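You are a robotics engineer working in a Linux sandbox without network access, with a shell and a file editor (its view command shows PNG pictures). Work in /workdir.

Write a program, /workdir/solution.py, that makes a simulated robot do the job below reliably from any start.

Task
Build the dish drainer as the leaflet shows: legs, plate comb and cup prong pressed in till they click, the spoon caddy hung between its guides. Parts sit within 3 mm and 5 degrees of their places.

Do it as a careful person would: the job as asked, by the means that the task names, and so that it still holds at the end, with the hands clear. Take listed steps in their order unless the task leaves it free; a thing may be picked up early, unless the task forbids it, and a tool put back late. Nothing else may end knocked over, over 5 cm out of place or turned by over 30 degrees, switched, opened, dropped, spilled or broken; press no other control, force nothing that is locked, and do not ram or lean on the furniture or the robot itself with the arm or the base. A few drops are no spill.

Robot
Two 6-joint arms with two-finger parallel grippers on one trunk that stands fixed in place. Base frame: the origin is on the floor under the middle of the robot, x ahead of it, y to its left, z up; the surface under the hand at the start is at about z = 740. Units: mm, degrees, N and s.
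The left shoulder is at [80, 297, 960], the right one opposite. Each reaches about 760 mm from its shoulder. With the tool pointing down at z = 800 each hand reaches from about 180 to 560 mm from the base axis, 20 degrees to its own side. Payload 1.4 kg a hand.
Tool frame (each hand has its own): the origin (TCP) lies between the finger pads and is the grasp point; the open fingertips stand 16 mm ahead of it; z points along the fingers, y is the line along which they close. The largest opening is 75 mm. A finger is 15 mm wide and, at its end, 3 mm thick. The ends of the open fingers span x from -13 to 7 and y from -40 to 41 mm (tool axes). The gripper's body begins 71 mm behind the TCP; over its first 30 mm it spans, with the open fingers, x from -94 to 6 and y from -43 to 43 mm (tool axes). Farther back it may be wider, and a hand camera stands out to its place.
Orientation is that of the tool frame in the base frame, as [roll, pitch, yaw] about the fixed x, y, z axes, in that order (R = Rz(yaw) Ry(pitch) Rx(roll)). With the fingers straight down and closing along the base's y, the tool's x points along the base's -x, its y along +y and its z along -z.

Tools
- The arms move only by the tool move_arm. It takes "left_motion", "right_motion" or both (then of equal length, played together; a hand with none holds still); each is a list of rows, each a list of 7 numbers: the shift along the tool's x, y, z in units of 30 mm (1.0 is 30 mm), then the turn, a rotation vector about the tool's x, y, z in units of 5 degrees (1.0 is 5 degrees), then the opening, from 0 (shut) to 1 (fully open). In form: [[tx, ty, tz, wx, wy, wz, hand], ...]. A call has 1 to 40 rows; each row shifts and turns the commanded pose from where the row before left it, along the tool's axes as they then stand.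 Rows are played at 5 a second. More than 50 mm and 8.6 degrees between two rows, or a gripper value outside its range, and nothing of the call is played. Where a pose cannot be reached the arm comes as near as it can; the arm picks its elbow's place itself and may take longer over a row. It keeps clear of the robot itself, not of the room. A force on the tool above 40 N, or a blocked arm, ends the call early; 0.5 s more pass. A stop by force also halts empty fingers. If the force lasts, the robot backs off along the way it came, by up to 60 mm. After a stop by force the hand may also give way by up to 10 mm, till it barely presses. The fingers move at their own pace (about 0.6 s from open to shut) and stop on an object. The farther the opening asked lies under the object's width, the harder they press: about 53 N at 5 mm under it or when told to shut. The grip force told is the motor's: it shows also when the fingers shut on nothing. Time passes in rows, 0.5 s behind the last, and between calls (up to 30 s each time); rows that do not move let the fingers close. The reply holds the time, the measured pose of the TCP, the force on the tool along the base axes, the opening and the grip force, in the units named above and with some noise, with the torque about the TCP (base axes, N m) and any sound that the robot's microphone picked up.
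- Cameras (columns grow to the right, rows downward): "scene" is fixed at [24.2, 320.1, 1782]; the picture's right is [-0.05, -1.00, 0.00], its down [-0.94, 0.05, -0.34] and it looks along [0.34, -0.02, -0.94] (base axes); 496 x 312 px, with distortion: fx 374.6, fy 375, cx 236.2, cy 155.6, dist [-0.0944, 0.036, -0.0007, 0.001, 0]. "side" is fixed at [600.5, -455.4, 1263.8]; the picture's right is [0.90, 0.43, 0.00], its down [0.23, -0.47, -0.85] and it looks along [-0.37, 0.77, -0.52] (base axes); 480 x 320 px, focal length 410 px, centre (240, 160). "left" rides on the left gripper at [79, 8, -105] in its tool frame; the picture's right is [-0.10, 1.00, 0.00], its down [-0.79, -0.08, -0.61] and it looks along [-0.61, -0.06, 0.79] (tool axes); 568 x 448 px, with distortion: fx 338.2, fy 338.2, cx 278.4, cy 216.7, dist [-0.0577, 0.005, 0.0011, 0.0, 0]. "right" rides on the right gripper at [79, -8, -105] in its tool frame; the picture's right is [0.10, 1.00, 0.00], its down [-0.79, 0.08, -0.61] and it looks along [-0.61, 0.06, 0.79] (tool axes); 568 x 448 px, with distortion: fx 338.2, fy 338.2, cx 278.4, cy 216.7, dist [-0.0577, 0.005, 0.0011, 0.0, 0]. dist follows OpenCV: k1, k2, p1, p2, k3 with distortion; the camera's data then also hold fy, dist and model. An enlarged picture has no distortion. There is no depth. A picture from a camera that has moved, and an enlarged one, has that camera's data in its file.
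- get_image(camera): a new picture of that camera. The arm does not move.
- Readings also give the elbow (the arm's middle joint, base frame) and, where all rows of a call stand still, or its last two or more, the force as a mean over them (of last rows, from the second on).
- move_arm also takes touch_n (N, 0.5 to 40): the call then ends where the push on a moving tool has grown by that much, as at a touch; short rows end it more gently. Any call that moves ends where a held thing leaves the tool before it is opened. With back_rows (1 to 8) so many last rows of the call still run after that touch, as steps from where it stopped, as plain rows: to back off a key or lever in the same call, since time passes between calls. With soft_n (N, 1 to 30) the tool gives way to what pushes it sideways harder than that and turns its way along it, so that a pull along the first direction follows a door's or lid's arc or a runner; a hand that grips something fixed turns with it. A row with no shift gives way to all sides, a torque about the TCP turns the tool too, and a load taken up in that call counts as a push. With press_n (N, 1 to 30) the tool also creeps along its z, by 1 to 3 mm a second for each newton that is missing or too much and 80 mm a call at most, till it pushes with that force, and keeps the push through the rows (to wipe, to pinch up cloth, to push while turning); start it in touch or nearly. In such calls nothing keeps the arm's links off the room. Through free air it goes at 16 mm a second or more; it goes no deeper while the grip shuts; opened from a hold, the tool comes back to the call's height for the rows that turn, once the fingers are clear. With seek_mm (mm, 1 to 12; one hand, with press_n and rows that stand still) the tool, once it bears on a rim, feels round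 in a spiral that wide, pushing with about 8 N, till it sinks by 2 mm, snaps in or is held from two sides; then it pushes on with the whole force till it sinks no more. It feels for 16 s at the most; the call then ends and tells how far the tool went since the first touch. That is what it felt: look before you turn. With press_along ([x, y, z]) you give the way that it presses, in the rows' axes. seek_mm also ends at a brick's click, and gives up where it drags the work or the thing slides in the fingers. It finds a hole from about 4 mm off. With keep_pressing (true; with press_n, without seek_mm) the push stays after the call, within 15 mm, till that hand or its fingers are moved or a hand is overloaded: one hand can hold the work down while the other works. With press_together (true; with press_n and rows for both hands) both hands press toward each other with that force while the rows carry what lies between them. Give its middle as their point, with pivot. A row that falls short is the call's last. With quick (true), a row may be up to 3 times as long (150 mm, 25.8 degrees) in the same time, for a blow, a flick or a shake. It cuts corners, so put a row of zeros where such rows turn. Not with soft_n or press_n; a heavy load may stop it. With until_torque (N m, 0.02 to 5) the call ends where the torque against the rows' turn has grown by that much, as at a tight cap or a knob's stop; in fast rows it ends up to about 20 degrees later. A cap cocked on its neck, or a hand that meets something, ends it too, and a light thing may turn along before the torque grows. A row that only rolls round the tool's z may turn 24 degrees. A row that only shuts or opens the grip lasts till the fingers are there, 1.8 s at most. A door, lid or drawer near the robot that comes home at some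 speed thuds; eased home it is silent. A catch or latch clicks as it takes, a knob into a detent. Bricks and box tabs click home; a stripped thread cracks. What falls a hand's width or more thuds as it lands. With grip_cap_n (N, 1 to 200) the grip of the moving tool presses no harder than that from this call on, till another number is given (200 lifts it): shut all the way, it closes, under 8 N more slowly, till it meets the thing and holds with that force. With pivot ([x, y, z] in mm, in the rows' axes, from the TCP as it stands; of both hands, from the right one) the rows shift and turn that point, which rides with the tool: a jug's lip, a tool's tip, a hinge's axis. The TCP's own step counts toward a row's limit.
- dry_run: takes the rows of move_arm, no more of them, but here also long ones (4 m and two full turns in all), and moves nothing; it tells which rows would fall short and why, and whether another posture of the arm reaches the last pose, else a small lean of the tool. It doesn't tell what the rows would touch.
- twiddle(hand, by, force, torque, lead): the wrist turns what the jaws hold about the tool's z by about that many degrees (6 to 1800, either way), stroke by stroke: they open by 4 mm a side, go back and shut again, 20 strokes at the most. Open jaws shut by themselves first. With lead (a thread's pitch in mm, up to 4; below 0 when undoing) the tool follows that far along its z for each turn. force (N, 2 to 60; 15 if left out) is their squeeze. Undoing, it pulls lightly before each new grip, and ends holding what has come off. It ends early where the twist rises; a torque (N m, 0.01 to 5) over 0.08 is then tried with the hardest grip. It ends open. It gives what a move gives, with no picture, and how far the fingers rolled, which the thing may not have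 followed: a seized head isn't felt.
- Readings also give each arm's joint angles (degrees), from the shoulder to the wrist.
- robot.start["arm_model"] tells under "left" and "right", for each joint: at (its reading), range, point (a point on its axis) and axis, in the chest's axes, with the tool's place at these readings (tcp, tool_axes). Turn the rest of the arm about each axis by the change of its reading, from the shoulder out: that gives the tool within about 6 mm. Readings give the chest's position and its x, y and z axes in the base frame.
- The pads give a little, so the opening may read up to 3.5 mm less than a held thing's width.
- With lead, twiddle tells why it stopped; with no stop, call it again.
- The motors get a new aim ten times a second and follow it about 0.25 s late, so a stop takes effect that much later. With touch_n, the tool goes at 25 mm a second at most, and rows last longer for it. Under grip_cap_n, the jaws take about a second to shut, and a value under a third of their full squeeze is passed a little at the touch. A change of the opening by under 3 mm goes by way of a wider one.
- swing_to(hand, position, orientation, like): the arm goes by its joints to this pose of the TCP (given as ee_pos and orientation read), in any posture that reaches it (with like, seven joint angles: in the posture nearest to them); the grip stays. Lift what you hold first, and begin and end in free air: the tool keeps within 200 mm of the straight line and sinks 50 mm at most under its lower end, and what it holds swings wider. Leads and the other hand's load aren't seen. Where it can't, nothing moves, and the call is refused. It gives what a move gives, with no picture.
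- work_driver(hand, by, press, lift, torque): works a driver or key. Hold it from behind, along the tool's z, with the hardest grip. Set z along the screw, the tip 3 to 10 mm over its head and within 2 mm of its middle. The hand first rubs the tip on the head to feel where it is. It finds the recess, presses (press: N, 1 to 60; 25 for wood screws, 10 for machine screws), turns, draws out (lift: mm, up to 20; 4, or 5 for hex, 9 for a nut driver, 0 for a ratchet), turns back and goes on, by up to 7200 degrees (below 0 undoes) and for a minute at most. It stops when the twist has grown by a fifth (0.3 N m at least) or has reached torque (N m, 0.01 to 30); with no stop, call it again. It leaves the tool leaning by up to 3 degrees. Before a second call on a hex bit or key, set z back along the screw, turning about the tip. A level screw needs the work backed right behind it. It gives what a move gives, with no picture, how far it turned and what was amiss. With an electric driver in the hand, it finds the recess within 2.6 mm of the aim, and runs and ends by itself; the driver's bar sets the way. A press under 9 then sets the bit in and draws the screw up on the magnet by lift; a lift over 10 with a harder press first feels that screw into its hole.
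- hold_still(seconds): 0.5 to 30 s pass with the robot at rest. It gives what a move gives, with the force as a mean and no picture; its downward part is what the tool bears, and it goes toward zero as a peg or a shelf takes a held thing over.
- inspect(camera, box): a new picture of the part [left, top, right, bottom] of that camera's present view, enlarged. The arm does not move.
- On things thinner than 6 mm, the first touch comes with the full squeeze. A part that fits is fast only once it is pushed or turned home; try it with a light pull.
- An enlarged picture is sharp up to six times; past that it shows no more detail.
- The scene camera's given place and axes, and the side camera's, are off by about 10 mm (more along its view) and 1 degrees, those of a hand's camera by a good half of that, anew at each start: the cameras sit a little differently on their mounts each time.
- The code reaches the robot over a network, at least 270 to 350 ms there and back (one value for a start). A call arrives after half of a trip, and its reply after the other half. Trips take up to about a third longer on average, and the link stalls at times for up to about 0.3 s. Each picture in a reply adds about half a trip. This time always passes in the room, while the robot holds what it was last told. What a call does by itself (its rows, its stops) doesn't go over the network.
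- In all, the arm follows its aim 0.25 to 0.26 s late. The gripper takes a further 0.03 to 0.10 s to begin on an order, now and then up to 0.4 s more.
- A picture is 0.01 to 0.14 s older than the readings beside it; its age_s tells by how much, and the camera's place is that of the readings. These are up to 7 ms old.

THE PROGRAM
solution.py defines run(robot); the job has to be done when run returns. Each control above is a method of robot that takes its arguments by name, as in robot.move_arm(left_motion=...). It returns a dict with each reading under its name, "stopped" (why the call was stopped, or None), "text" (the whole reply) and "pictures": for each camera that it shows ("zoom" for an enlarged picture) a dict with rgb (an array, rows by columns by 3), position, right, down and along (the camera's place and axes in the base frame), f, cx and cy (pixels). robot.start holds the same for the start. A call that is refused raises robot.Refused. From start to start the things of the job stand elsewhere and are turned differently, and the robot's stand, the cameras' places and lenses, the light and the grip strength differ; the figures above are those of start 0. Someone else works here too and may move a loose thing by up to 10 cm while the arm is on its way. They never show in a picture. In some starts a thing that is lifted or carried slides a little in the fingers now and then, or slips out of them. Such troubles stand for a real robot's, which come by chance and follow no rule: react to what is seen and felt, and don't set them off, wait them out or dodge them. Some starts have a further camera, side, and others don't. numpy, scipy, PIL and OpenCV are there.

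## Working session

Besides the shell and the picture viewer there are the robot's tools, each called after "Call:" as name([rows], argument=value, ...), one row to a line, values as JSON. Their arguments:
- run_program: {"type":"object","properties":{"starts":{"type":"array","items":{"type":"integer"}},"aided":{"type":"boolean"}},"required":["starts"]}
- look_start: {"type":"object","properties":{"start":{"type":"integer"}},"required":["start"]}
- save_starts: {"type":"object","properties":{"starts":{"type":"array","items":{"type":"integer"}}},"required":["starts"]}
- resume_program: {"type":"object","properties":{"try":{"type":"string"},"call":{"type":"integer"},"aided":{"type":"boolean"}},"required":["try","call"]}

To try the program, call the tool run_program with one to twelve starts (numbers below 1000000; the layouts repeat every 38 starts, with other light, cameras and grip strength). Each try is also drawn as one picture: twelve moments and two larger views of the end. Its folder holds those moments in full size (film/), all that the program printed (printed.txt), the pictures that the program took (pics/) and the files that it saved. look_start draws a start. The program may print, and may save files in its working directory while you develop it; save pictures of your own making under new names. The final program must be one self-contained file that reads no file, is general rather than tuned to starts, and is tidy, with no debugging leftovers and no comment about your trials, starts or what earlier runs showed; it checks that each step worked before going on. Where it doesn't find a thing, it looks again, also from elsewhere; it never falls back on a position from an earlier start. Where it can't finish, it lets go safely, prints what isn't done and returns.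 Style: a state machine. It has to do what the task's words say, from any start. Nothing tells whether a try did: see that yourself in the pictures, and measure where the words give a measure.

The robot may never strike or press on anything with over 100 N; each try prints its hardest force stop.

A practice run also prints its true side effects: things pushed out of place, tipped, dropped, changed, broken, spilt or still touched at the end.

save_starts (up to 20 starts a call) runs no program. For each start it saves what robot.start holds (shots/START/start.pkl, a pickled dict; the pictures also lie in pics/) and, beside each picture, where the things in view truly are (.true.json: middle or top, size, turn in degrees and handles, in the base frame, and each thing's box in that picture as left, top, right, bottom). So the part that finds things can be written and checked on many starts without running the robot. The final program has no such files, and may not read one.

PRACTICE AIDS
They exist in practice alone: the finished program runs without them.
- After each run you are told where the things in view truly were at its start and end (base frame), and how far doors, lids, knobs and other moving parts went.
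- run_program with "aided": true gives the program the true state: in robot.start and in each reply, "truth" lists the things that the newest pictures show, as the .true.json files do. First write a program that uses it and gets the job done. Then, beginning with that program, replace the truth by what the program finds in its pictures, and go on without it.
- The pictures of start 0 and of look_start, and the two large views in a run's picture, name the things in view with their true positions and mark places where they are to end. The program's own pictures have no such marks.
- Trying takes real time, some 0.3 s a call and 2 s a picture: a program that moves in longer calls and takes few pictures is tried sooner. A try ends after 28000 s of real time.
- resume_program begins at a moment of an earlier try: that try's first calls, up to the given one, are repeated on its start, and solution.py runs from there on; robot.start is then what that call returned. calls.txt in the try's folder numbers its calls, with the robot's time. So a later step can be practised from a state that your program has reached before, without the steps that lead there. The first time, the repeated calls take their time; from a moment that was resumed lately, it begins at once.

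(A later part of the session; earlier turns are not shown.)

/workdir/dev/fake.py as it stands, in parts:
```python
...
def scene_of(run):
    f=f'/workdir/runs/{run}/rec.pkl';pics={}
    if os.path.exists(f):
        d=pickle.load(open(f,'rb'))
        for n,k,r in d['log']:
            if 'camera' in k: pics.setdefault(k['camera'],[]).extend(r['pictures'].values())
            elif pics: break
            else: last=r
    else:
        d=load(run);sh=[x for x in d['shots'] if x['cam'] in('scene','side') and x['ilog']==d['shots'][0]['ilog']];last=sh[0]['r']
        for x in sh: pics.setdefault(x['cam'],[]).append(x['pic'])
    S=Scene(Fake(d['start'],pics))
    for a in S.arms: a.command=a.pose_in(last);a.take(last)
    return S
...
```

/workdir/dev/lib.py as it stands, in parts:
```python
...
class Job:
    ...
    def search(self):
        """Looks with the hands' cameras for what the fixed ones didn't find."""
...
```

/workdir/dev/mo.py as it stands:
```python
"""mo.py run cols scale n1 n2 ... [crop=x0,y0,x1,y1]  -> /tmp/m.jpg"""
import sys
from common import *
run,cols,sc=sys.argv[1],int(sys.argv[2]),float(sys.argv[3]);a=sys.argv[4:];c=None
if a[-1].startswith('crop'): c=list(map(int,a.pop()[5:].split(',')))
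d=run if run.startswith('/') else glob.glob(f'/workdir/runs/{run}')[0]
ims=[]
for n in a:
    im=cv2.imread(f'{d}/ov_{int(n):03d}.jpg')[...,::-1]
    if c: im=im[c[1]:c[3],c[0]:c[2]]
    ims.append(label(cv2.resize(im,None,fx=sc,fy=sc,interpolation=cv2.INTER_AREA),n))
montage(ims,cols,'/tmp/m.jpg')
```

```bash
cd /workdir/runs; a=$(grep -n "STATE approach basket" 016_start41/log.txt | cut -d: -f1); b=$(grep -n "STATE approach comb" 016_start41/log.txt | head -1| cut -d: -f1); sed -n "$((a-14)),${b}p" 016_start41/log.txt | cut -c1-170
```

```text
[233] STATE release leg t=363
[233]   height 0.2
[234]   push 1 miss [-0.7  0.7 -1. ] F [ 0.2 -0.9  1. ] snap
[235]   width 29.4 [-0.6 -0.3  0.1]
[237]    see right basket ok 0.45/309 0.46/308 [-2.5  0.1  0.4  0.   0.1  0.2] T [-2.6 -2.4 -0.2]
[237]    see right pan ok 0.60/472 0.60/472 [ 0.2 -0.5  0.5 -0.1  0.  -0. ] T [-5.  -1.8 -0.7]
[237]    see right leg ok 0.66/85 [-0.3 -0.   0.3 -0.  -0.1 -0. ] T [-5.6 -1.   0. ]
[237]    see right leg ok 0.67/63 [ 0.  -0.1  0.3 -0.   0.   0. ] T [-5.3 -1.8 -1. ]
[237]    see right leg ok 0.73/14 [-0.2 -0.1  0.5  0.1 -0.1  0. ] T [-4.4 -2.  -1.8]
[237]    see right leg ok 0.65/51 [-0.1 -0.1  0.4 -0.1  0.  -0. ] T [-3.7 -1.1 -0.9]
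[237]    see right tray ok 0.72/126 0.56/125 [-0.5 -0.2 -0.2 -0.   0.  -0. ] T [-5.8 -1.8  0.1]
[237]    see right comb ok 0.69/85 0.69/73 [ 0.3  1.7 -0.1  0.1 -0.7 -0.1] T [-5.7 -2.4 -0.4]
[237] STATE choose leg t=370
[237] PLAN basket left 1.88 lean 18.0 [  0.  -88.2  49. ] w 3.5 True [529.5 144.3 811.4]
[237] STATE approach basket t=370
[240]    see left basket ok 0.64/1063 0.65/1062 [ 0.2  0.1 -0.8 -0.   0.  -0.2] T [-2.6 -2.4 -0.3]
[240]    see left pan ok 0.45/240 0.44/238 [-0.3  0.7  0.6 -0.   0.1 -0.1] T [-5.1 -2.1 -0.6]
[240]    see left leg ok 0.54/50 [ 0.1 -0.1  0.7  0.1 -0.  -0. ] T [-4.  -2.6 -1.4]
[240]    see left tray ok 0.73/66 0.73/65 [-0.  -0.6 -0.2 -0.   0.  -0. ] T 
[240]    see left comb ok 0.67/22 0.64/17 [ 0.   0.8  0.9  0.  -0.  -0. ] T [-6.9 -2.8  0.3]
[242]    see left basket ok 0.64/988 0.65/941 [ 0.5  0.5  0.1  0.1 -0.1 -0.1] T [-1.9 -2.3 -0.3]
[242]    see left pan ok 0.47/217 0.46/216 [-0.1  0.1  0.1  0.   0.  -0. ] T [-4.9 -2.2 -0.5]
[242]    see left leg ok 0.45/55 [ 0.1  0.1  0.4  0.1 -0.  -0. ] T [-3.7 -2.7 -1.2]
[242]    see left tray ok 0.70/64 0.72/63 [-0.1 -0.8 -0.4 -0.   0.1 -0.1] T 
[242]    see left comb ok 0.70/19 0.68/19 [-0.   0.   0.5  0.1 -0.   0. ] T [-6.9 -2.8  0.5]
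[244]    see left basket ok 0.64/775 0.65/775 [-1.6  0.6 -0.6 -0.1  0.1  0.1] T [-1.7 -2.2 -0.3]
[244]    see left pan ok 0.49/200 0.49/199 [ 0.1 -0.1 -0.1  0.  -0.   0. ] T [-4.7 -2.1 -0.4]
[244]    see left leg ?? 0.38/29 [0. 0. 0. 0. 0. 0.] T [-3.6 -2.6 -1.2]
[244]    see left tray ok 0.70/57 [ 0.  -0.7  0.1 -0.   0.  -0.1] T 
[245]       nudge [ 1.6  0.9 -3.5 -0.   0.  -0. ] went [-1.1 -0.2 -6.3] F [-3.9 -0.6  0. ]
[246]       nudge [ 2.2  1.   0.   0.1 -0.1  0. ] went [3.8 2.  0.3] F [-3.7 -1.6  0.4]
[247]       nudge [ 0.1 -0.1 -3.5  0.  -0.   0. ] went [ 0.  -0.7 -2.4] F [-5.9 -2.7  0.8]
[248]       nudge [ 0.1  0.3 -3.   0.  -0.   0. ] went [ 1.9  1.9 -0.7] F [0.  0.4 1.6]
[249]       nudge [-0.9 -0.7 -2.5 -0.   0.1  0. ] went [-1.1 -1.1 -3.1] F [0.8 0.4 0. ]
[250]       nudge [-0.4 -0.1 -0.6 -0.   0.1  0. ] went [-2.4 -0.8 -3.7] F [1.6 0.4 0.3]
[251]       nudge [ 1.   0.3  1.6  0.  -0.   0. ] went [0.  0.4 0.3] F [-3.5 -2.6  0.1]
[252]       nudge [ 0.9  0.1  1.4  0.  -0.   0. ] went [2.3 1.  3.6] F [-5.4 -2.   0.4]
[253]       nudge [-0.3 -0.4 -0.8 -0.   0.  -0. ] went [ 1.3 -0.  -0.1] F [-2.4 -0.2  0.4]
[253]   lower False 1.2 miss [-1.9 -0.8 -1.1] max 2.02 rot [0.  0.2 0.1] F [-2.4 -0.2  0.4] h 
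[253] STATE grip basket t=400
[254]   width 3.7 [-2.9 -1.1  0.3]
[256]    see left basket* ok 0.66/741 0.66/742 [-1.2  1.8 -0.  -0.1 -0.  -0. ] T [-1.5 -2.  -0.2]
[256]    see left pan ok 0.46/257 0.45/258 [-0.3  0.8  0.4  0.1  0.1  0. ] T [-4.8 -2.1 -0.4]
[256]    see left tray ok 0.73/64 0.75/64 [ 0.1 -0.7 -0.2  0.   0.  -0.1] T 
[256]    see left leg ok 0.55/50 [ 0.   0.   0.3  0.1  0.  -0. ] T [-3.8 -2.6 -1.1]
[256]    see left comb ok 0.67/31 0.68/32 [-0.1 -0.3  0.2 -0.   0.   0. ] T [-6.9 -2.8  0.5]
[256]    see left leg ok 0.59/17 [ 0.1  0.3 -0.  -0.   0.   0. ] T [-5.  -2.3 -0.8]
[256]    see left leg ok 0.58/11 [-0.4 -0.3  0.3 -0.   0.   0.1] T [-3.2 -1.7 -0.6]
[256] STATE carry basket t=405
[256] PLAN basket left 1.27 lean 18.1 [  2.1 -88.1  49.9] w 4 True [529.7 144.1 811.6]
[258]    see left basket* ok 0.32/738 0.68/764 0.69/766 [ 0.7  0.2 -6.1 -0.5 -0.9 -0.3] T [-1.9 -1.7 -0.4]
[258]    see left tray NO 0.13/49 [0. 0. 0. 0. 0. 0.] T [-6.8 -2.1  0.1]
[258]    see left pan ok 0.59/98 0.69/88 [-3.2  4.5 -0.4  0.3  0.1  0.7] T [-7.7 -3.9 -0.4]
[258]    see left comb ok 0.60/45 0.58/49 [-1.  -1.9  2.7 -0.2  0.3  0.1] T [-7.  -2.8  0.8]
[258]    see left caddy ?? 0.44/21 0.51/20 [0. 0. 0. 0. 0. 0.] T [-6.8 -2.8  0.7]
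[258]    see left prong ok 0.60/13 0.63/13 [-0.6 -0.2  0.1 -0.  -0.3 -0.1] T [-6.1 -3.4  0. ]
[258] STATE seat basket t=411
[260]    see left basket* ok 0.67/764 0.67/765 [ 0.2  0.  -0.3  0.  -0.1  0. ] T [-2.6 -2.4 -0.9]
[260]    see left tray ?? 0.39/91 0.47/90 [0. 0. 0. 0. 0. 0.] T [-7.  -2.2  0.2]
[260]    see left pan ?? 0.33/54 [0. 0. 0. 0. 0. 0.] T [-9.3 -1.6 -0.3]
[260]    see left comb ?? 0.35/66 0.35/67 [0. 0. 0. 0. 0. 0.] T [-6.9 -2.8  0.8]
[260]    see left caddy ?? 0.46/18 0.49/18 [0. 0. 0. 0. 0. 0.] T [-6.9 -2.8  0.7]
[260]    see left prong ok 0.57/18 0.56/19 [-0.1 -1.7  2.3 -0.2 -0.2 -0.1] T [-6.3 -3.4  0.1]
[262]    see left basket* ok 0.68/765 0.68/764 [ 0.1  0.  -0.1  0.  -0.   0. ] T [-2.9 -1.1 -0.9]
[262]    see left tray ?? 0.43/44 [0. 0. 0. 0. 0. 0.] T [-7.  -2.2  0.2]
[262]    see left pan ok 0.38/80 0.59/94 [ 1.9  6.3 -0.7  0.2  0.   0.6] T [-14.3   0.6  -0.4]
[262]    see left comb ?? 0.37/67 0.37/70 [0. 0. 0. 0. 0. 0.] T [-6.9 -2.7  0.7]
[262]    see left caddy ?? 0.51/11 0.55/12 [0. 0. 0. 0. 0. 0.] T [-6.9 -2.7  0.8]
[262]    see left prong ?? 0.49/16 0.52/16 [0. 0. 0. 0. 0. 0.] T [-6.2 -3.3  0.1]
[262]    see left leg NO 0.14/13 [0. 0. 0. 0. 0. 0.] T [-12.6  -0.5   0.3]
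[263]       nudge [ 2.6  0.   0.  -0.1 -0.4  0.1] went [ 1.  -0.8 -2.4] F [ 0.2 -0.5 -0.1]
[264]       nudge [ 2.1  0.5  0.2 -0.1 -0.4  0.2] went [1.6 0.5 0.5] F [ 0.1  0.3 -1.7]
[265]       nudge [ 1.2  0.2  0.  -0.  -0.3  0.1] went [ 2.1  0.9 -2.7] F [ 2.9 -1.3 -1.4]
[265]   lower True 1.5 miss [-0.  -0.6  2.4] max 0.7 rot [ 0.  -0.8  0.1] F [ 2.9 -1.3 -1.4] h 19.75
[266]    see left basket* ok 0.69/764 0.69/764 [0. 0. 0. 0. 0. 0.] T [-0.9  0.4  0.2]
[266]    see left tray ?? 0.40/55 [0. 0. 0. 0. 0. 0.] T [-7.  -2.1  0.2]
[266]    see left pan ok 0.14/149 0.48/141 [ 2.3  7.  -0.4  0.2 -0.   0.1] T [-20.4   3.2  -0.4]
[266]    see left comb ?? 0.36/80 0.39/71 [0. 0. 0. 0. 0. 0.] T [-6.8 -2.7  0.7]
[267]       nudge [-3.6  1.2  0.   0.  -0.2  0.1] went [-2.3 -1.  -4. ] F [ 2.  -1.1 -0.9]
[268]       nudge [-2.4  1.8  0.   0.  -0.2  0.2] went [-1.   0.2 -0.5] F [ 1.9 -0.1 -0.9]
[269]       nudge [-1.8  1.6  0.1  0.  -0.1  0.2] went [-2.8  1.9  0.6] F [ 2.1 -0.8 -0.6]
[270]       nudge [-0.2  0.6  0.  -0.  -0.1  0. ] went [ 0.4  1.  -0.3] F [ 2.4 -0.5 -1.3]
[270]   lower True 0.6 miss [-0.8  0.1 -0.2] max 0.95 rot [ 0.  -0.3 -0.1] F [ 2.4 -0.5 -1.3] h 15.05
[271]       nudge [ 0.   0.  -3.5  0.   0.   0. ] went [ 0.5  0.6 -1. ] F [1.5 1.2 0.6]
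[272]       nudge [ 0.   0.  -3.5  0.   0.   0. ] went [-0.3 -1.8 -0.6] F [1.2 0.1 1. ]
[273]       nudge [ 0.   0.  -3.5  0.   0.   0. ] went [ 0.5 -0.  -0.5] F [ 3.  -1.   2.6]
[274]       nudge [ 0.   0.  -3.5  0.   0.   0. ] went [-0.1 -0.2 -0.2] F [ 1.4 -0.9  3.5]
[274]   lower False None miss [ -1.3   1.5 -16.4] max 2.33 rot [ 0.8  0.2 -0.1] F [ 1.4 -0.9  3.5] h 14.36
[275]    see left basket* ok 0.65/762 0.67/762 [0. 0. 0. 0. 0. 0.] T [-2.2 -1.7 -1. ]
[275]    see left tray ok 0.50/62 0.47/65 [-1.6 -0.2 -1.8 -0.1  0.2  0.1] T [-6.9 -2.   0.2]
[275]    see left pan ok 0.41/152 0.45/130 [ 3.3  2.9 -0.4  0.1 -0.1  0.2] T [-22.6   6.1  -0.5]
[275]    see left comb NO 0.28/68 0.38/70 [0. 0. 0. 0. 0. 0.] T [-6.7 -2.6  0.6]
[278]    see left basket* ok 0.67/762 0.67/764 [0. 0. 0. 0. 0. 0.] T [-2.  -2.8  0.2]
[278]    see left tray ?? 0.44/58 [0. 0. 0. 0. 0. 0.] T [-6.8 -2.   0.2]
[278]    see left pan ok 0.47/109 0.56/98 [ 0.8  5.7 -0.4  0.1 -0.   0.5] T [-27.4   7.   -0.5]
[278]    see left comb ?? 0.38/66 0.42/66 [0. 0. 0. 0. 0. 0.] T [-6.7 -2.6  0.6]
[278]    see left caddy ok 0.59/12 0.60/12 [ 1.   0.2  1.6  0.  -0.2 -0. ] T [-6.7 -2.6  0.9]
[278]    see left prong ?? 0.44/17 0.57/17 [0. 0. 0. 0. 0. 0.] T [-6.  -3.2  0.1]
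[279]       nudge [ 2.8 -0.1  0.  -0.1 -0.4  0.1] went [ 0.5 -0.3 -2.1] F [ 1.   0.  -0.8]
[280]       nudge [ 2.5  0.1  0.2 -0.1 -0.4  0.1] went [-0.4  0.6 -1.8] F [-1.3  0.5 -2. ]
[281]       nudge [ 2.7 -0.2  1.2 -0.1 -0.4  0.1] went [ 2.8 -0.7  0.2] F [-1.8  0.6 -1. ]
[282]       nudge [ 1.2  0.2  1.1 -0.1 -0.3  0. ] went [ 2.7 -0.7  0.3] F [ 0.4  0.8 -1.5]
[282]   lower True 1.5 miss [-0.5  1.   1.6] max 1.41 rot [-0.1 -0.8  0.1] F [ 0.4  0.8 -1.5] h 20.58
[283]    see left basket* ok 0.69/763 0.69/763 [0. 0. 0. 0. 0. 0.] T [-1.6 -1.4 -0.2]
[283]    see left tray ok 0.50/58 [-1.6  0.5 -1.1  0.1  0.1  0. ] T [-6.9 -1.9  0.2]
[283]    see left pan ok 0.18/148 0.51/123 [ 3.   6.3  0.2  0.   0.  -0. ] T [-33.9  11.5  -0.4]
[283]    see left comb NO 0.26/71 0.39/70 [0. 0. 0. 0. 0. 0.] T [-6.8 -2.5  0.6]
[283]    see left caddy ?? 0.54/11 0.53/11 [0. 0. 0. 0. 0. 0.] T [-6.9 -2.4  0.9]
[283]    see left prong ?? 0.47/13 0.55/14 [0. 0. 0. 0. 0. 0.] T [-6.1 -3.   0.1]
[284]       nudge [-3.6  2.8  0.  -0.  -0.2  0.1] went [-0.7  0.7 -2.5] F [ 2.7 -0.5 -1.3]
[285]       nudge [-3.3  2.4  0.  -0.  -0.2  0.1] went [-6.   3.6 -2.9] F [ 0.  -0.7 -0.3]
[286]       nudge [ 0.   0.5  0.3 -0.  -0.2  0.1] went [0.3 1.  0.7] F [ 2.6 -1.1 -2.4]
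[286]   lower True 0.6 miss [-0.2 -0.2 -0.2] max 0.53 rot [-0.1 -0.8  0.1] F [ 2.6 -1.1 -2.4] h 15.83
[287]       nudge [ 0.   0.  -3.5  0.   0.   0. ] went [ 0.1 -0.4 -1. ] F [ 1.2 -0.8 -1.2]
[288]       nudge [ 0.   0.  -3.5  0.   0.   0. ] went [-1.   1.3 -2.8] F [ 2.9 -0.8 -1.7]
[289]       nudge [ 0.   0.  -3.5  0.   0.   0. ] went [ 2.1 -1.3 -1.5] F [ 1.5 -0.8 -0.5]
[290]       nudge [ 0.   0.  -3.5  0.   0.   0. ] went [ 0.4 -0.4 -1.8] F [ 0.7 -1.4 -0.3]
[291]       nudge [ 0.   0.  -3.5  0.   0.   0. ] went [ 0.1  0.3 -1.1] F [ 0.4 -0.5 -1.7]
[292]       nudge [ 0.   0.  -3.5  0.   0.   0. ] went [ 0.1  0.  -2.9] F [-0.8 -0.4 -1. ]
[293]       nudge [ 0.   0.  -3.5  0.   0.   0. ] went [ 0.6  0.1 -2.6] F [ 0.2 -0.4  1. ]
[294]       nudge [ 0.  0. -3.  0.  0.  0.] went [ 0.1  0.1 -0.4] F [0.1 0.7 1. ]
[295]       nudge [ 0.   0.  -2.8  0.   0.   0. ] went [-0.1 -0.3 -0.2] F [0.3 0.8 4.1]
[295]   lower False None miss [-2.8  0.2 -4.5] max 2.96 rot [ 0.7  0.1 -0.1] F [0.3 0.8 4.1] h 2.03
[296]    see left basket* ok 0.67/764 0.68/765 [0. 0. 0. 0. 0. 0.] T [-1.1 -1.3  0. ]
[296]    see left tray ok 0.47/79 0.48/78 [-1.2  1.8  0.   0.1  0.1  0.1] T [-6.8 -1.8  0.2]
[296]    see left pan NO 0.34/107 0.40/133 [0. 0. 0. 0. 0. 0.] T [-34.   11.4  -0.5]
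[296]    see left comb ok 0.38/73 0.48/81 [-1.8 -4.   0.8 -0.5 -0.8  2.3] T [-3.1 -4.6  1.2]
[296]    see left prong ?? 0.32/14 0.49/13 [0. 0. 0. 0. 0. 0.] T [-6.  -3.   0.1]
[296] STATE release basket t=455
[296]   height 1.64
[297]   push 1 miss [ 0.8 -0.1 -0. ] F [ 2.6 -0.4  0.6] 
[298]   width 15.7 [-0.1 -0.1  0.3]
[300]    see left tray ok 0.41/154 0.49/150 [ 3.9  4.  -1.1 -0.   0.3  0.2] T [-3.1 -6.5  0.1]
[300]    see left basket ok 0.64/951 0.64/952 [ 3.   0.3  0.5  0.1 -0.6 -0.1] T [-3.8 -3.4 -0.3]
[300]    see left pan NO 0.17/139 0.38/129 [0. 0. 0. 0. 0. 0.] T [-33.8   9.3  -0.4]
[300]    see left comb ok 0.31/114 0.58/121 [-1.3  6.8 -0.2  0.4  0.3 -2.3] T [-5.8 -8.8  1. ]
[300]    see left caddy ok 0.37/46 0.58/45 [-1.3 -3.9 -0.2  0.7  0.8  5. ] T [-7.2 -4.8  0.4]
[300]    see left prong ok 0.02/39 0.76/39 [-3.6 -7.6  0.6 -0.6 -0.1 -0.1] T [ -5.9 -12.8   0.1]
[300]    see left leg NO 0.22/15 [0. 0. 0. 0. 0. 0.] T [-30.8   7.3   0.2]
[300]    see left leg ?? 0.27/17 [0. 0. 0. 0. 0. 0.] T [-29.9  11.4  -1.2]
[300] STATE choose basket t=463
[300] PLAN comb right 14.54 lean 35.0 [ 0.  0. 47.] w 4 False [360. -95. 740.]
[300] STATE approach comb t=463
```

```bash
cd /workdir; cat > dev/lg.py <<'E'
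"""lg.py run from_call to_call [names regex] [n]  compact log"""
import sys,re,glob
d=glob.glob('/workdir/runs/'+sys.argv[1])[0];a,b=int(sys.argv[2]),int(sys.argv[3]);nm=sys.argv[4] if len(sys.argv)>4 else 'XXX'
for l in open(d+'/log.txt'):
    m=re.match(r'\[(\d+)\]',l)
    if m and not a<=int(m[1])<=b: continue
    if ' nudge ' in l and 'n' not in sys.argv[5:]: continue
    if (' see ' in l or ' rate ' in l) and not re.search(nm,l): continue
    print(re.sub(r' +',' ',l.replace('[0. 0. 0. 0. 0. 0.]','').replace('[ ','[').replace(' ]',']')).rstrip()[:170])
E
cd runs; grep -n "STATE approach" 016_start39/log.txt; python ../dev/lg.py 016_start39 200 290 'basket|pan'
```

```text
146:[58] STATE approach leg t=161
231:[99] STATE approach leg t=220
326:[144] STATE approach leg t=282
423:[190] STATE approach leg t=356
521:[236] STATE approach basket t=420
540:[251] STATE approach basket t=440
637:[319] STATE approach comb t=534
717:[361] STATE approach prong t=601
842:[437] STATE approach caddy t=701
[202] lower True 1.2 miss [0.1 0.2 -0.] max 0.21 rot [-0. 0.2 0.1] F [0.1 0.9 1.7] h
[202] STATE grip leg t=374
[203] width 17.4 [-1.2 -0.2 0.9]
[205] see right pan ok 0.55/214 0.54/215 [-0.5 0.1 -0. -0. 0. 0.1] T [-5.4 -14.1 -0.2]
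[205] STATE carry leg t=379
[205] PLAN leg right 0.17 lean 10.06 [0.1 -0.2 44.2] w 17 True [293.5 34. 748.6]
[207] see right pan ok 0.52/502 0.52/500 [1.3 0.3 1.1 0.1 -0.2 0.] T [-5.4 -14.1 -0.1]
[207] see right basket ?? 0.38/10 T [-4.8 -13.7 0.2]
[207] STATE seat leg t=383
[209] see right pan ok 0.52/508 0.52/509 [-1.1 0.2 -0.3 -0. 0.1 0.1] T [-5.5 -14.2 -0.1]
[211] see right pan ok 0.50/489 0.50/488 [-0.1 0.2 0.1 0. -0. -0.] T [-5.5 -14.2 -0.1]
[215] lower True 1.5 miss [1.1 0. 0.5] max 1.05 rot [0.1 -0. -0.2] F [-0.4 0. 0.5] h 21.49
[216] see right pan ?? 0.40/165 0.40/167 T [-5.5 -14.2 -0.1]
[221] lower True 0.6 miss [0.2 0.6 0.7] max 0.58 rot [0.3 -0.3 0.2] F [-0.5 -0.2 0.] h 14.84
[228] lower False None miss [-0.5 0. -5.9] max 0.5 rot [0.4 -0.3 0.2] F [0.8 1. 5.9] h 1.92
[229] see right pan ok 0.49/415 0.43/410 [0.5 -0.9 0.6 0. -0.1 -0.2] T [-5.6 -14.8 -0.1]
[229] STATE press leg t=407
[230] push 4 miss [0.3 -1.2 -1.6] F [-0.5 -1.1 4.1]
[231] push 8 miss [0. -1.1 -1.9] F [1.2 0.3 8.1]
[232] EXTRA {'heard': 'snap'}
[232] push 12 miss [0.2 -0.8 -1.2] F [0.1 0. 12.4] snap
[232] STATE release leg t=413
[232] height 0.59
[233] push 1 miss [-0.1 -0.3 0.3] F [1.1 1.1 0.5] snap
[234] width 29.4 [0.3 0.2 0.3]
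[236] see right pan ok 0.50/500 0.51/499 [0.8 0.4 0.5 0.1 -0.1 0.1] T [-5.4 -14.3 -0.]
[236] STATE choose leg t=420
[236] PLAN basket left 1.47 lean 10.0 [0. 88.2 49.] w 3.5 True [400.1 117. 812.]
[236] STATE approach basket t=420
[239] see left basket ok 0.58/1142 0.58/1143 [1.6 0.6 0.2 0.1 -0.4 -0.1] T [-5.2 -13.7 0.3]
[241] see left basket NO 0.05/969 0.12/951 T [68.8 28.3 0.3]
[241] SETBACK the basket is not where it was
[241] STATE recover basket t=434
[242] STATE survey basket t=438
[246] see scene basket NO 0.09/1460 0.09/1462 T [68.8 28.6 0.3]
[247] see side basket ?? 0.36/44 T [68.8 28.6 0.3]
[249] rate scene basket 1.01
[249] FIND scene basket True [316.8 447.8 771.9] 0.01
[249] see scene pan ok 0.48/482 0.49/482 [0.3 0.3 -0.3 -0.1 -0. -0.] T [-5.2 -13.8 -0.1]
[251] STATE search basket t=440
[251] STATE choose basket t=440
[251] PLAN basket left 1.41 lean 10.0 [0. 88.2 49.] w 3.5 True [400.3 116.9 811.9]
[251] STATE approach basket t=440
[253] see left basket ok 0.29/1134 0.58/1166 [6.1 -1.1 0.7 0.2 -0.5 -0.2] T [-5.1 -14.7 0.]
[255] see left basket ok 0.57/983 0.57/983 [1.1 0.4 0.1 0.2 -0.2 0.2] T [-5. -14.6 0.1]
[257] see left basket ok 0.61/848 0.62/848 [-0.5 -0.4 0.1 0.1 -0.1 -0.1] T [-4.6 -14.9 0.2]
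[264] lower True 1.2 miss [0.7 0.1 0.1] max 0.68 rot [0.1 -0.1 -0.1] F [-1.1 -0.6 0.2] h
[264] STATE grip basket t=464
[265] width 3.5 [-0.4 -0.6 -0.1]
[267] see left basket* ok 0.67/678 0.67/678 [1.2 1.2 -0.1 0.5 -0.2 0.4] T [-4.4 -14. 1.4]
[267] STATE carry basket t=469
[267] PLAN basket left 0.66 lean 9.75 [-0. 88.2 48.3] w 4 True [400.2 116.8 811.8]
[269] see left basket* ok 0.65/678 0.66/678 [0.1 -0. -0.1 0. 0. 0.] T [-5.5 -16.4 0.1]
[269] see left pan ok 0.86/80 0.87/83 [1.3 -2.6 0.9 -0.4 -0.1 0.3] T [-5.3 -14.3 -0.2]
[269] STATE seat basket t=475
[271] see left basket* ok 0.64/678 0.64/677 [0.1 -0. -0.1 0. -0. 0.] T [-5.7 -14.9 -0.2]
[271] see left pan ok 0.62/122 0.74/113 [1.4 -0.9 0.1 -0. -0.1 -0.7] T [-4.1 -14.9 -0.2]
[273] see left basket* ok 0.64/678 0.65/679 T [-6.6 -16.5 0.1]
[273] see left pan ok 0.50/103 0.62/102 [2.3 -4.8 -0.2 0. -0. -0.3] T [-1.4 -19.3 -0.2]
[278] lower True 1.5 miss [0.6 0.8 -0.4] max 1.38 rot [-0.2 -0.6 0.2] F [-1. 0.7 -1.9] h 22.9
[279] see left basket* ok 0.63/679 0.63/680 T [-5.1 -15.2 0.2]
[279] see left pan ok 0.39/88 0.76/108 [-4.7 4.5 -0.3 0.1 0.1 0.7] T [-6. -15.8 -0.2]
[286] lower True 0.6 miss [0.4 -0.3 -0.1] max 1.02 rot [0.1 -0.2 -0.2] F [1.6 0. -1.9] h 15.1
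```

```bash
cd /workdir/runs; python ../dev/lg.py 016_start39 340 620 'XX' | grep -v "lower True 1.5"; python ../dev/lg.py 016_start39 455 500 'caddy|basket'
```

```text
[348] lower True 0.6 miss [-0. 0.7 0.9] max 0.76 rot [0. -0.1 -0.1] F [-0.3 0.2 -0.9] h 9.63
[353] EXTRA {'heard': 'snap'}
[356] lower False None miss [-0.2 0.5 -4.4] max 0.63 rot [-0.2 0.1 -0.1] F [0.6 3.1 5.] h 0.53
[357] STATE press comb t=594
[357] STATE release comb t=594
[357] height 0.34
[358] push 1 miss [0.5 -0.8 -0.1] F [-0.4 -0.6 1.3] snap
[359] width 50.9 [-1.1 -1.8 -0.1]
[361] STATE choose comb t=601
[361] PLAN prong right 3.36 lean 40.0 [0. 0. 54.] w 19 True [474.5 124.3 817.]
[361] STATE approach prong t=601
[370] lower True 1.2 miss [0.7 -0.4 -1.] max 0.87 rot [-0. -0.1 -0.] F [-0.8 0.5 -0.1] h
[370] STATE grip prong t=616
[371] width 17.3 [-1.1 0.3 1.8]
[373] STATE carry prong t=622
[373] PLAN prong right 0.37 lean 39.88 [-1.2 -0.4 55.5] w 17 True [474.7 124.3 817.]
[375] STATE seat prong t=627
[387] lower True 0.6 miss [0.4 0.2 -0.7] max 0.44 rot [-0.1 -0. -0.] F [-0.4 -0.7 -0.4] h 11.16
[391] lower False None miss [-0.5 -1.2 -9.7] max 1.31 rot [-0.5 0.3 -0.1] F [1.2 0.7 4.9] h 5.66
[405] lower True 0.6 miss [0.3 -0.9 -0.] max 0.95 rot [-0.1 0.1 0.1] F [1.1 0.4 -0.2] h 10.55
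[411] lower False None miss [-0.6 -1.8 -10.] max 1.92 rot [-0.6 0.5 0.1] F [1.6 0.2 4.6] h 6.03
[423] lower True 0.6 miss [0.4 0.1 0.4] max 0.44 rot [0.1 0.1 0.1] F [0.6 1.5 1.5] h 10.12
[429] lower False None miss [-2. -2.1 -8.6] max 2.92 rot [-0.8 0.8 0.1] F [-0.1 0.1 5.1] h 4.57
[430] STATE press prong t=689
[431] push 4 miss [-0.5 -1.7 -5.3] F [1.4 1.9 3.8]
[432] push 8 miss [-0.2 -2.5 -4.8] F [-1.8 -2.1 6.8]
[433] EXTRA {'heard': 'snap'}
[433] push 12 miss [-0.6 -2.8 -1.6] F [0.1 -0.4 13.1] snap
[433] STATE release prong t=695
[433] height 0.08
[434] push 1 miss [-1. -0. 0.4] F [-2.9 -2.4 -0.3] snap
[435] width 29.3 [-0.8 -1.1 0.1]
[437] STATE choose prong t=701
[437] PLAN caddy right 4.59 lean 25.0 [-26.4 -4.5 67.] w 2.5 True [476.3 11.1 797.7]
[437] STATE approach caddy t=701
[447] lower True 1.2 miss [0.6 0.8 0.8] max 1.01 rot [-0. -0.3 0.] F [1. 1. 0.6] h
[447] STATE grip caddy t=718
[448] width 2.1 [-0.6 -0.2 1.2]
[450] STATE carry caddy t=723
[450] PLAN caddy right 1.58 lean 24.29 [-26.8 -5.7 66.5] w 2 True [476.3 11.2 797.7]
[452] STATE seat caddy t=732
[457] lower False 1.5 miss [ 0.3 2. -16.8] max 2.13 rot [-0.5 0.3 0.2] F [-2.6 -2.3 -1.5] h 42.95
[477] lower False None miss [-2.1 -0.6 -10.7] max 2.19 rot [0. 0.3 0.] F [3.5 -0.2 4.2] h 6.77
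[482] lower False 1.5 miss [0.7 2. -8.2] max 2.25 rot [0.1 -0.2 -0.3] F [-3.1 -2.5 -1.7] h 34.22
[485] lower False 1.5 miss [-1.8 2.3 -15.9] max 2.99 rot [-0.3 0.3 0.2] F [0.6 -0.2 0.3] h 35.55
[495] lower False None miss [-1.7 1.7 -10.3] max 2.43 rot [-0.5 0.6 0.] F [2.6 0.8 5.9] h 6.49
[500] lower False 1.5 miss [ 1.1 2. -10.6] max 2.35 rot [-0.2 0.3 -0.2] F [0.8 1.5 -0.2] h 36.73
[517] lower False None miss [-0.8 0.9 -10.3] max 1.19 rot [0. 0.2 -0.] F [3. 0.2 6.] h 6.38
[539] lower False None miss [ 0.2 1. -11.7] max 1.07 rot [0.2 0.4 0.1] F [3.2 0.3 4.7] h 7.84
[545] lower False 1.5 miss [-1.7 1.8 -17.5] max 2.53 rot [-0.6 0.7 -0.2] F [-3.4 -2.1 -2.8] h 43.72
[562] lower False None miss [-2.1 -2.6 -11.] max 3.35 rot [-0.3 0.7 -0.1] F [1.5 -1.3 3.5] h 7.26
[567] lower False 1.5 miss [ 0.2 1.2 -10.4] max 1.32 rot [0.3 0.1 -0.3] F [3.9 2.4 0.8] h 36.45
[581] lower False None miss [ 0.8 -1.6 -11.6] max 1.81 rot [-0.5 0.4 0.] F [3.9 0.6 5.] h 7.81
[595] lower False 1.5 miss [0.1 1.8 -1.7] max 1.9 rot [0.6 -0.1 0.3] F [-2. -2.8 -0.8] h 27.83
[606] lower False None miss [-1.3 -0.9 -5.4] max 1.58 rot [0.2 0.6 -0.2] F [2.6 -0.4 5.] h 1.56
[607] STATE release caddy t=906
[607] height 1.83
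[608] push 1 miss [0.3 0.1 -1.4] F [-3.5 -1.4 -0.7]
[609] width 14.1 [-3. -2.1 -0.5]
[611] STATE choose caddy t=914
[611] STATE finish caddy t=914
[456] see right caddy* ok 0.50/160 0.54/160 0.55/160 [0. -0. 0.1 0. 0. -0.1] T [-4.1 -14.4 1.]
[456] see right basket ok 0.57/665 0.57/666 [0.1 -0.2 -0.3 0. 0. -0.] T [-3.7 -14.5 0.5]
[457] lower False 1.5 miss [ 0.3 2. -16.8] max 2.13 rot [-0.5 0.3 0.2] F [-2.6 -2.3 -1.5] h 42.95
[458] see right caddy* ok 0.51/130 0.60/130 0.60/130 [0. -2.3 0.2 -1.1 -0.3 0.3] T [-3.9 -16.2 0.8]
[458] see right basket ok 0.61/229 0.61/230 [-0. -0. -0.2 -0. 0. -0.] T [-3.7 -14.5 0.5]
[471] lower True 1.5 miss [-0.8 1.6 0.7] max 1.78 rot [0.5 -0.1 0.] F [-2. -2.9 -1.7] h 18.86
[477] lower False None miss [-2.1 -0.6 -10.7] max 2.19 rot [0. 0.3 0.] F [3.5 -0.2 4.2] h 6.77
[478] see right caddy* ok 0.47/161 0.49/160 0.48/160 [0.1 -0.2 0. -0.1 -0.1 0.] T [-4.4 -16.3 0.8]
[478] see right basket ok 0.49/635 0.55/638 [-0. 2.1 -0. 0. 0.1 -0.1] T [-4.9 -14.2 0.5]
[481] see right caddy* ok 0.50/161 0.55/160 0.55/160 [-0. 0.4 -0. 0.2 0.1 -0.1] T [-3.9 -15.4 1.5]
[481] see right basket ok 0.53/696 0.55/696 [0. 0.3 0.2 0. 0. -0.] T [-4.6 -14.6 0.5]
[482] lower False 1.5 miss [0.7 2. -8.2] max 2.25 rot [0.1 -0.2 -0.3] F [-3.1 -2.5 -1.7] h 34.22
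[483] see right caddy* ok 0.61/126 0.61/126 T [-4. -15.7 0.4]
[483] see right basket ok 0.59/245 0.61/244 [-0.5 0.1 -0.4 -0. 0.1 0.] T [-4.6 -14.5 0.5]
[485] lower False 1.5 miss [-1.8 2.3 -15.9] max 2.99 rot [-0.3 0.3 0.2] F [0.6 -0.2 0.3] h 35.55
[495] lower False None miss [-1.7 1.7 -10.3] max 2.43 rot [-0.5 0.6 0.] F [2.6 0.8 5.9] h 6.49
[496] see right caddy* ok 0.44/161 0.47/160 0.46/160 T [-4.3 -15.1 0.3]
[496] see right basket ok 0.52/636 0.56/634 [0.1 0.5 0. -0. 0. -0.1] T [-4.5 -14.3 0.5]
[499] see right caddy* ok 0.48/161 0.48/160 0.48/160 T [-3.7 -15.3 1.4]
[499] see right basket ok 0.53/706 0.55/704 [0.1 0.3 0.1 0. 0. -0.1] T [-4.2 -14.3 0.5]
[500] lower False 1.5 miss [ 1.1 2. -10.6] max 2.35 rot [-0.2 0.3 -0.2] F [0.8 1.5 -0.2] h 36.73
```

```bash
cd /workdir/runs; for s in 38 39 44 47 49; do n=$(grep "STATE press comb" 016_start$s/log.txt | tr -d '[' | cut -d']' -f1); echo == $s; python ../dev/lg.py 016_start$s $((n-8)) $((n+1)) XX n | grep -v STATE; done; grep -n "STATE press leg" 016_start47/log.txt
```

```text
== 38
[260] nudge [0.8 0.2 0. -0. -0.1 0.] went [0.6 -0. 0.2] F [-2. -0.5 -1.2]
[261] nudge [0.4 0.2 -0.8 -0. -0.1 0.] went [-0.1 0.2 -0.9] F [-1.7 -0.4 -1.1]
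[261] lower True 0.6 miss [0.9 0.2 -0.5] max 0.94 rot [-0. -0.3 0.] F [-1.7 -0.4 -1.1] h 11.0
[262] nudge [0. 0. -3.5 0. 0. 0.] went [2. 0.6 -2.1] F [0.2 -0.7 -1.3]
[263] nudge [0. 0. -3.5 0. 0. 0.] went [-0.1 -0.9 -1.3] F [-1. 0.9 0.5]
[264] nudge [0. 0. -3.5 0. 0. 0.] went [-0.2 0.2 -4.3] F [-0.3 -0.2 0.2]
[265] nudge [0. 0. -3.5 0. 0. 0.] went [-0.1 -0.1 -2.1] F [0. -0.6 2.9]
[266] EXTRA {'heard': 'snap'}
[266] nudge [0. 0. -3.1 0. 0. 0.] went [0.2 -0.1 -0.6] F [-0.7 1.1 2.6]
[267] nudge [0. 0. -2.7 0. 0. 0.] went [0.2 0.2 -0.1] F [0. 1.6 8.2]
[267] lower False None miss [-1.1 0.2 -4.4] max 1.26 rot [0. -0.3 0.3] F [0. 1.6 8.2] h 0.46
[268] height 0.31
[269] push 1 miss [0.1 -0.4 -0.] F [-1.5 -0.2 1.4] snap
== 39
[349] nudge [0. 0. -3.5 0. 0. 0.] went [1. 1.7 0.1] F [0.8 1.9 -0.1]
[350] nudge [0. 0. -3.5 0. 0. 0.] went [0.1 0.1 -1.2] F [0.2 0.8 0.7]
[351] nudge [0. 0. -3.5 0. 0. 0.] went [-0.7 -0.5 -4.] F [0.5 0.8 -0.7]
[352] nudge [0. 0. -3.5 0. 0. 0.] went [-0.2 -0.1 -2.6] F [1. 0.4 -0.1]
[353] EXTRA {'heard': 'snap'}
[353] nudge [0. 0. -3.5 0. 0. 0.] went [0.1 -0.5 -1.1] F [-0.2 2.2 1.1]
[354] nudge [0. 0. -2.8 0. 0. 0.] went [-0. -0.3 -0.4] F [-0.2 1.2 1.6]
[355] nudge [0. 0. -2.6 0. 0. 0.] went [-0.1 -0.3 0.1] F [0.7 1.9 3.5]
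[356] nudge [0. 0. -2.6 0. 0. 0.] went [-0. -0. 0.1] F [0.6 3.1 5.]
[356] lower False None miss [-0.2 0.5 -4.4] max 0.63 rot [-0.2 0.1 -0.1] F [0.6 3.1 5.] h 0.53
[357] height 0.34
[358] push 1 miss [0.5 -0.8 -0.1] F [-0.4 -0.6 1.3] snap
== 44
[286] nudge [0.2 -0.1 -2.5 -0. -0. 0.] went [0.7 -0.2 -2.1] F [0.1 -0.2 -0.1]
[287] nudge [-0.2 0. -1.2 0. -0. -0.] went [-0.3 0.2 -0.9] F [0.3 0.3 1.1]
[288] nudge [0. -0.1 -0.7 0. -0. 0.] went [-0.4 0.1 -1.5] F [0.3 -0.4 -0.3]
[288] lower True 0.6 miss [0.4 -0.3 0.4] max 0.52 rot [-0. -0.1 0.] F [0.3 -0.4 -0.3] h 10.09
[289] nudge [0. 0. -3.5 0. 0. 0.] went [-0.2 0. -3.1] F [1.1 -0.6 0.5]
[290] nudge [0. 0. -3.5 0. 0. 0.] went [0.5 -0.2 -3.5] F [0.4 -0.9 0.8]
[291] EXTRA {'heard': 'snap'}
[291] nudge [0. 0. -3.5 0. 0. 0.] went [0. 0.2 -3.1] F [1.8 1.8 0.3]
[292] nudge [0. 0. -2.6 0. 0. 0.] went [-0. -0. -0.3] F [-0.3 0.7 3.1]
[293] nudge [0. 0. -2.4 0. 0. 0.] went [0.1 -0.1 0.] F [0.7 1. 4.4]
[293] lower False None miss [-0.1 -0.1 -4.1] max 0.16 rot [-0.1 0. 0.1] F [0.7 1. 4.4] h 0.13
[294] height 0.23
[295] push 1 miss [-0.1 0.3 -0.1] F [-0.5 0.8 1.8] snap
== 47
[350] nudge [0. 0. -3.5 0. 0. 0.] went [-0.2 0.2 -2.7] F [-0.7 -0.1 0.5]
[351] nudge [0. 0. -3.5 0. 0. 0.] went [0.2 -0.3 -1.6] F [-0.8 0.2 -0.8]
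[352] nudge [0. 0. -3.5 0. 0. 0.] went [-0.4 -0.2 -1.] F [1.1 -1.2 -0.7]
[353] nudge [0. 0. -3.5 0. 0. 0.] went [-0.6 -0.3 -2.1] F [0.2 0. -0.1]
[354] nudge [0. 0. -3.5 0. 0. 0.] went [0.7 -0.4 -1.3] F [1.6 0. 1.3]
[355] nudge [0. 0. -3.1 0. 0. 0.] went [0.3 0.6 -0.4] F [0.9 0.9 2.5]
[356] EXTRA {'heard': 'snap'}
[356] nudge [0. 0. -2.9 0. 0. 0.] went [-0.4 0.2 -1.] F [0.3 0.7 2.3]
[357] nudge [0. 0. -2.3 0. 0. 0.] went [1. 1.7 0.] F [2.1 -1. 5.7]
[357] lower False None miss [-1.6 -1.6 -3.8] max 2.36 rot [-0.1 0.5 -0.2] F [2.1 -1. 5.7] h 0.15
[358] height 0.19
[359] push 1 miss [1. 1. 0.5] F [-1.4 0.5 1.2] snap
== 49
[291] nudge [-0.5 -0.5 0. -0.1 0. -0.] went [-0.5 0.2 -0.9] F [-0.3 0.2 0.2]
[292] nudge [-0.2 -0.6 0. -0.1 -0. -0.1] went [-0.5 -1.1 -0.5] F [-0.4 0.5 0.8]
[292] lower True 0.6 miss [0.2 0.1 0.1] max 0.23 rot [-0.2 -0.1 0.1] F [-0.4 0.5 0.8] h 10.44
[293] nudge [0. 0. -3.5 0. 0. 0.] went [0.6 0.7 -2.5] F [0.4 0.6 0.3]
[294] nudge [0. 0. -3.5 0. 0. 0.] went [-0. -0.4 -3.] F [0. -1. 0.4]
[295] nudge [0. 0. -3.5 0. 0. 0.] went [0.1 -0.3 -3.3] F [-0.3 -0.3 1.1]
[296] EXTRA {'heard': 'snap'}
[296] nudge [0. 0. -3.4 0. 0. 0.] went [-0.1 -0.1 -0.7] F [0.9 -0.2 0.8]
[297] nudge [0. 0. -2.9 0. 0. 0.] went [0.2 0.1 -0.4] F [0.6 0.7 4.]
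[298] nudge [0. 0. -2.7 0. 0. 0.] went [0. 0. -0.4] F [-0.4 0.3 6.4]
[298] lower False None miss [-0.7 0. -4.2] max 0.69 rot [0. 0.1 0.1] F [-0.4 0.3 6.4] h 0.23
[299] height 0.37
[300] push 1 miss [0.2 -1. -0.1] F [-1.6 0. 0.5] snap
210:[106] STATE press leg t=165
293:[149] STATE press leg t=225
383:[191] STATE press leg t=295
485:[235] STATE press leg t=356
```

```bash
cd /workdir/runs; n=$(grep "STATE approach caddy" 016_start47/log.txt | head -1| tr -d '[' | cut -d']' -f1); python ../dev/lg.py 016_start47 $n 900 'caddy' | grep -v "lower True 1.[25]"
```

```text
[404] STATE choose prong t=631
[404] PLAN caddy right 10.85 lean 18.0 [0. -4. 65.] w 55 False [401.4 -22.1 740.]
[404] STATE approach caddy t=631
[406] see right caddy ok 0.43/157 0.67/157 [2.5 -0.2 -0.9 -0.6 -0.3 -1.5] T [11.4 5. 1.2]
[408] see right caddy ok 0.60/202 0.60/202 [0.2 0.5 -0.4 0.4 -0.2 -0.1] T [11.6 4.6 0.9]
[410] see right caddy ok 0.54/206 0.52/206 [0.1 0.4 -0.3 0.2 -0.1 -0.] T [11.7 4.5 0.7]
[416] STATE grip caddy t=650
[417] width 55.2 [-0.4 0.2 0.2]
[419] see right caddy* ok 0.45/182 0.45/182 0.45/182 [1.4 2.2 -0.4 1.1 -0.2 0.2] T [12.8 4.4 0.4]
[419] STATE carry caddy t=655
[419] PLAN caddy right 10.75 lean 16.67 [-0.1 -5.9 64.6] w 55 False [401.4 -22.1 740.]
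[421] see right caddy* ?? 0.38/182 0.42/182 0.42/182 T [14.6 4.4 2.]
[421] STATE set_down caddy t=661
[423] see right caddy* NO 0.35/182 0.39/186 0.39/187 T [12.5 4.6 2.2]
[423] SETBACK the caddy is not in the hand as it should be
[423] STATE recover caddy t=665
[424] STATE survey caddy t=669
[428] STATE search caddy t=674
[428] STATE choose caddy t=674
[428] PLAN caddy right 10.75 lean 16.67 [-0.1 -5.9 64.6] w 55 False [401.4 -22.1 740.]
[428] STATE carry caddy t=674
[428] PLAN caddy right 10.75 lean 16.67 [-0.1 -5.9 64.6] w 55 False [401.4 -22.1 740.]
[430] see right caddy* ?? 0.38/182 0.42/183 0.42/183 T [14.8 7.3 2.1]
[430] STATE set_down caddy t=683
[432] see right caddy* ?? 0.36/182 0.39/182 0.38/182 T [13.1 7.9 1.4]
[436] lower True 2.5 miss [0.1 0.2 -0.4] max 0.3 rot [-0. -0.1 -0.1] F [0.1 0.9 0.3] h 4.38
[439] lower False None miss [-1.2 -1.2 -7.8] max 1.78 rot [-0.3 0.2 -0.2] F [-0.9 -1. 5.2] h 1.86
[439] STATE release caddy t=695
[439] height 1.86
[440] push 1 miss [-0.5 0.6 -0.2] F [-1.4 -1.2 1.7]
[441] width 67.2 [-1. -0.5 0.2]
[443] see right caddy ok 0.55/167 0.57/168 [-0.6 -1. 1.2 -0.6 0.3 0.1] T [13.9 7.5 0.4]
[443] STATE choose caddy t=701
[443] PLAN caddy left 2.68 lean 18.0 [0. -4. 65.] w 55 True [492.8 221.2 798.4]
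[443] STATE approach caddy t=701
[446] see left caddy ok 0.54/172 0.55/173 [-0.2 -0.2 0.4 0.2 0.3 0.] T [13.7 7.3 0.6]
[448] see left caddy ok 0.48/201 0.49/202 [0. -0.1 0.2 0.2 0. -0.] T [13.4 7.3 0.8]
[450] see left caddy ok 0.42/205 0.46/204 [0. -0.2 0.4 -0. 0. 0.] T [13.2 7.3 0.9]
[456] STATE grip caddy t=730
[457] width 55.2 [-0.8 0.9 1.1]
[459] see left caddy* ok 0.42/181 0.43/181 0.42/181 [0.3 0.8 0.4 0.6 -1. -0.5] T [13.7 7.5 0.8]
[459] STATE carry caddy t=735
[459] PLAN caddy left 1.26 lean 17.33 [0.2 -4.1 62.9] w 55 True [492.5 220.9 798.1]
[461] see left caddy* ok 0.44/181 0.45/179 0.46/179 [0.2 -0. -0. -0.1 -0.1 -0.] T [13.2 6. -0.6]
[461] STATE seat caddy t=743
[463] see left caddy* ok 0.43/182 0.44/180 0.43/180 [0. -0.1 0. -0. -0. -0.1] T [13.7 7. 0.3]
[465] see left caddy* ok 0.47/181 0.50/184 0.50/184 T [12.3 4.9 -0.8]
[470] see left caddy* ok 0.50/146 0.62/145 0.63/145 [-0.4 -2.6 0.9 -0.7 0.3 0.] T [13.2 7.9 1.2]
[487] lower False None miss [-3.6 0.1 -10.] max 3.64 rot [-0.1 0.7 -0.] F [0.2 2. 6.8] h 6.23
[488] see left caddy* ok 0.46/180 0.49/182 0.50/182 [0.4 0.7 -0.2 0.2 -0.3 -0.2] T [12.4 7.5 0.2]
[491] see left caddy* ok 0.50/180 0.52/180 0.52/181 [0.1 0.2 -0.1 0. -0.1 -0.1] T [13.5 8.7 0.9]
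[494] lower False 1.5 miss [-2.8 -1.3 -7.2] max 3.12 rot [0.1 0. -0.2] F [1.6 0.4 0.4] h 33.17
[495] see left caddy* ok 0.61/147 0.64/147 T [11.7 7.1 -0.5]
[509] lower False None miss [0.9 -0.7 -4.5] max 1.17 rot [-0.3 0.8 0.] F [0.9 0.8 4.4] h 0.78
[510] see left caddy* ok 0.45/181 0.49/181 0.49/181 T [12.4 8.6 -0.1]
[510] STATE release caddy t=797
[510] height 1.03
[511] push 1 miss [0.4 0.3 -0.1] F [0.3 1.2 1.2]
[512] width 67.2 [-0.1 0.3 0.2]
[514] see left caddy ok 0.57/185 0.58/186 [0.6 -0.3 0.2 0.2 0.3 0.1] T [13.3 9. 0.4]
[514] STATE choose caddy t=804
[514] STATE finish caddy t=804
```

```bash
cd /workdir/dev; python mo.py 016_start47 2 0.8 423 465 470 488; cat common.py; cat fake.py
```

```text
import json,pickle,glob,os,numpy as np,cv2
def truth(s):
    out={}
    for f in sorted(glob.glob(f'/workdir/shots/{s}/pics/*.true.json')):
        for t in json.load(open(f))['things']:
            out[(t['name'],tuple(t['centre']))]=t
    return list(out.values())
def start(s): return pickle.load(open(f'/workdir/shots/{s}/start.pkl','rb'))
def montage(ims,cols,path,scale=1):
    h=max(i.shape[0] for i in ims);w=max(i.shape[1] for i in ims)
    rows=(len(ims)+cols-1)//cols
    M=np.zeros((rows*h,cols*w,3),np.uint8)
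    for k,i in enumerate(ims):
        M[k//cols*h:k//cols*h+i.shape[0],k%cols*w:k%cols*w+i.shape[1]]=i
    if scale!=1: M=cv2.resize(M,None,fx=scale,fy=scale,interpolation=cv2.INTER_AREA if scale<1 else cv2.INTER_CUBIC)
    cv2.imwrite(path,M[...,::-1])
def load(run): return pickle.load(open(glob.glob(f'/workdir/runs/{run}/data.pkl')[0],'rb'))
def label(im,t):
    im=np.ascontiguousarray(im).copy();cv2.putText(im,str(t),(4,18),0,.6,(255,255,0),2);return im
"""offline robot that serves pictures from a recording (static scene)"""
from common import *
from lib import *
np.set_printoptions(precision=1,suppress=True,linewidth=200)
class Fake:
    def __init__(s,start,pics):  # pics: {cam:[pictures]} first = whole
        s.start=start;s.pics=pics;s.n=0
    def get_image(s,camera): return dict(pictures={camera:s.pics[camera][0]})
    def inspect(s,camera,box):
        s.n+=1
        p=s.pics[camera][0];v=View(p);k=v.size[1]/(box[3]-box[1]);m=np.array([(box[0]+box[2])/2,(box[1]+box[3])/2])
        xy=cv2.undistortPoints(m.reshape(1,1,2),np.array([[v.f[0],0,p['cx']],[0,v.f[1],p['cy']],[0,0,1]]),v.dist).ravel()
        f=v.f[0]*k;c=v.size/2-xy*f;q={a:p[a] for a in('position','right','down','along')};q.update(f=f,cx=c[0],cy=c[1])
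        u,w=np.meshgrid(np.arange(v.size[0]),np.arange(v.size[1]));P=np.stack([(u+.5-c[0])/f,(w+.5-c[1])/f,u*0+1.],-1)*1000
        im=None
        for z in sorted(s.pics[camera],key=lambda z:z['f']):
            vz=View(z);x=sample(vz.rgb,vz.project(P));im=x if im is None else np.where(vz.shows(P)[...,None],x,im)
        q['rgb']=im;return dict(pictures=dict(zoom=q))
def scene_of(run):
    f=f'/workdir/runs/{run}/rec.pkl';pics={}
    if os.path.exists(f):
        d=pickle.load(open(f,'rb'))
        for n,k,r in d['log']:
            if 'camera' in k: pics.setdefault(k['camera'],[]).extend(r['pictures'].values())
            elif pics: break
            else: last=r
    else:
        d=load(run);sh=[x for x in d['shots'] if x['cam'] in('scene','side') and x['ilog']==d['shots'][0]['ilog']];last=sh[0]['r']
        for x in sh: pics.setdefault(x['cam'],[]).append(x['pic'])
    S=Scene(Fake(d['start'],pics))
    for a in S.arms: a.command=a.pose_in(last);a.take(last)
    return S
def errors(th,s):
    ts=[t for t in truth(s%38) if t['name'].endswith(th.name)]
    if not ts: return None
    t=min(ts,key=lambda t:norm(t['centre']-th.centre()));p=360/len(th.kind.turns)
    return np.r_[th.centre()-t['centre'],0 if p<100 else (np.degrees(np.arctan2(*th.pose()[1::-1,0]))-t['yaw']+p/2)%p-p/2]
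```

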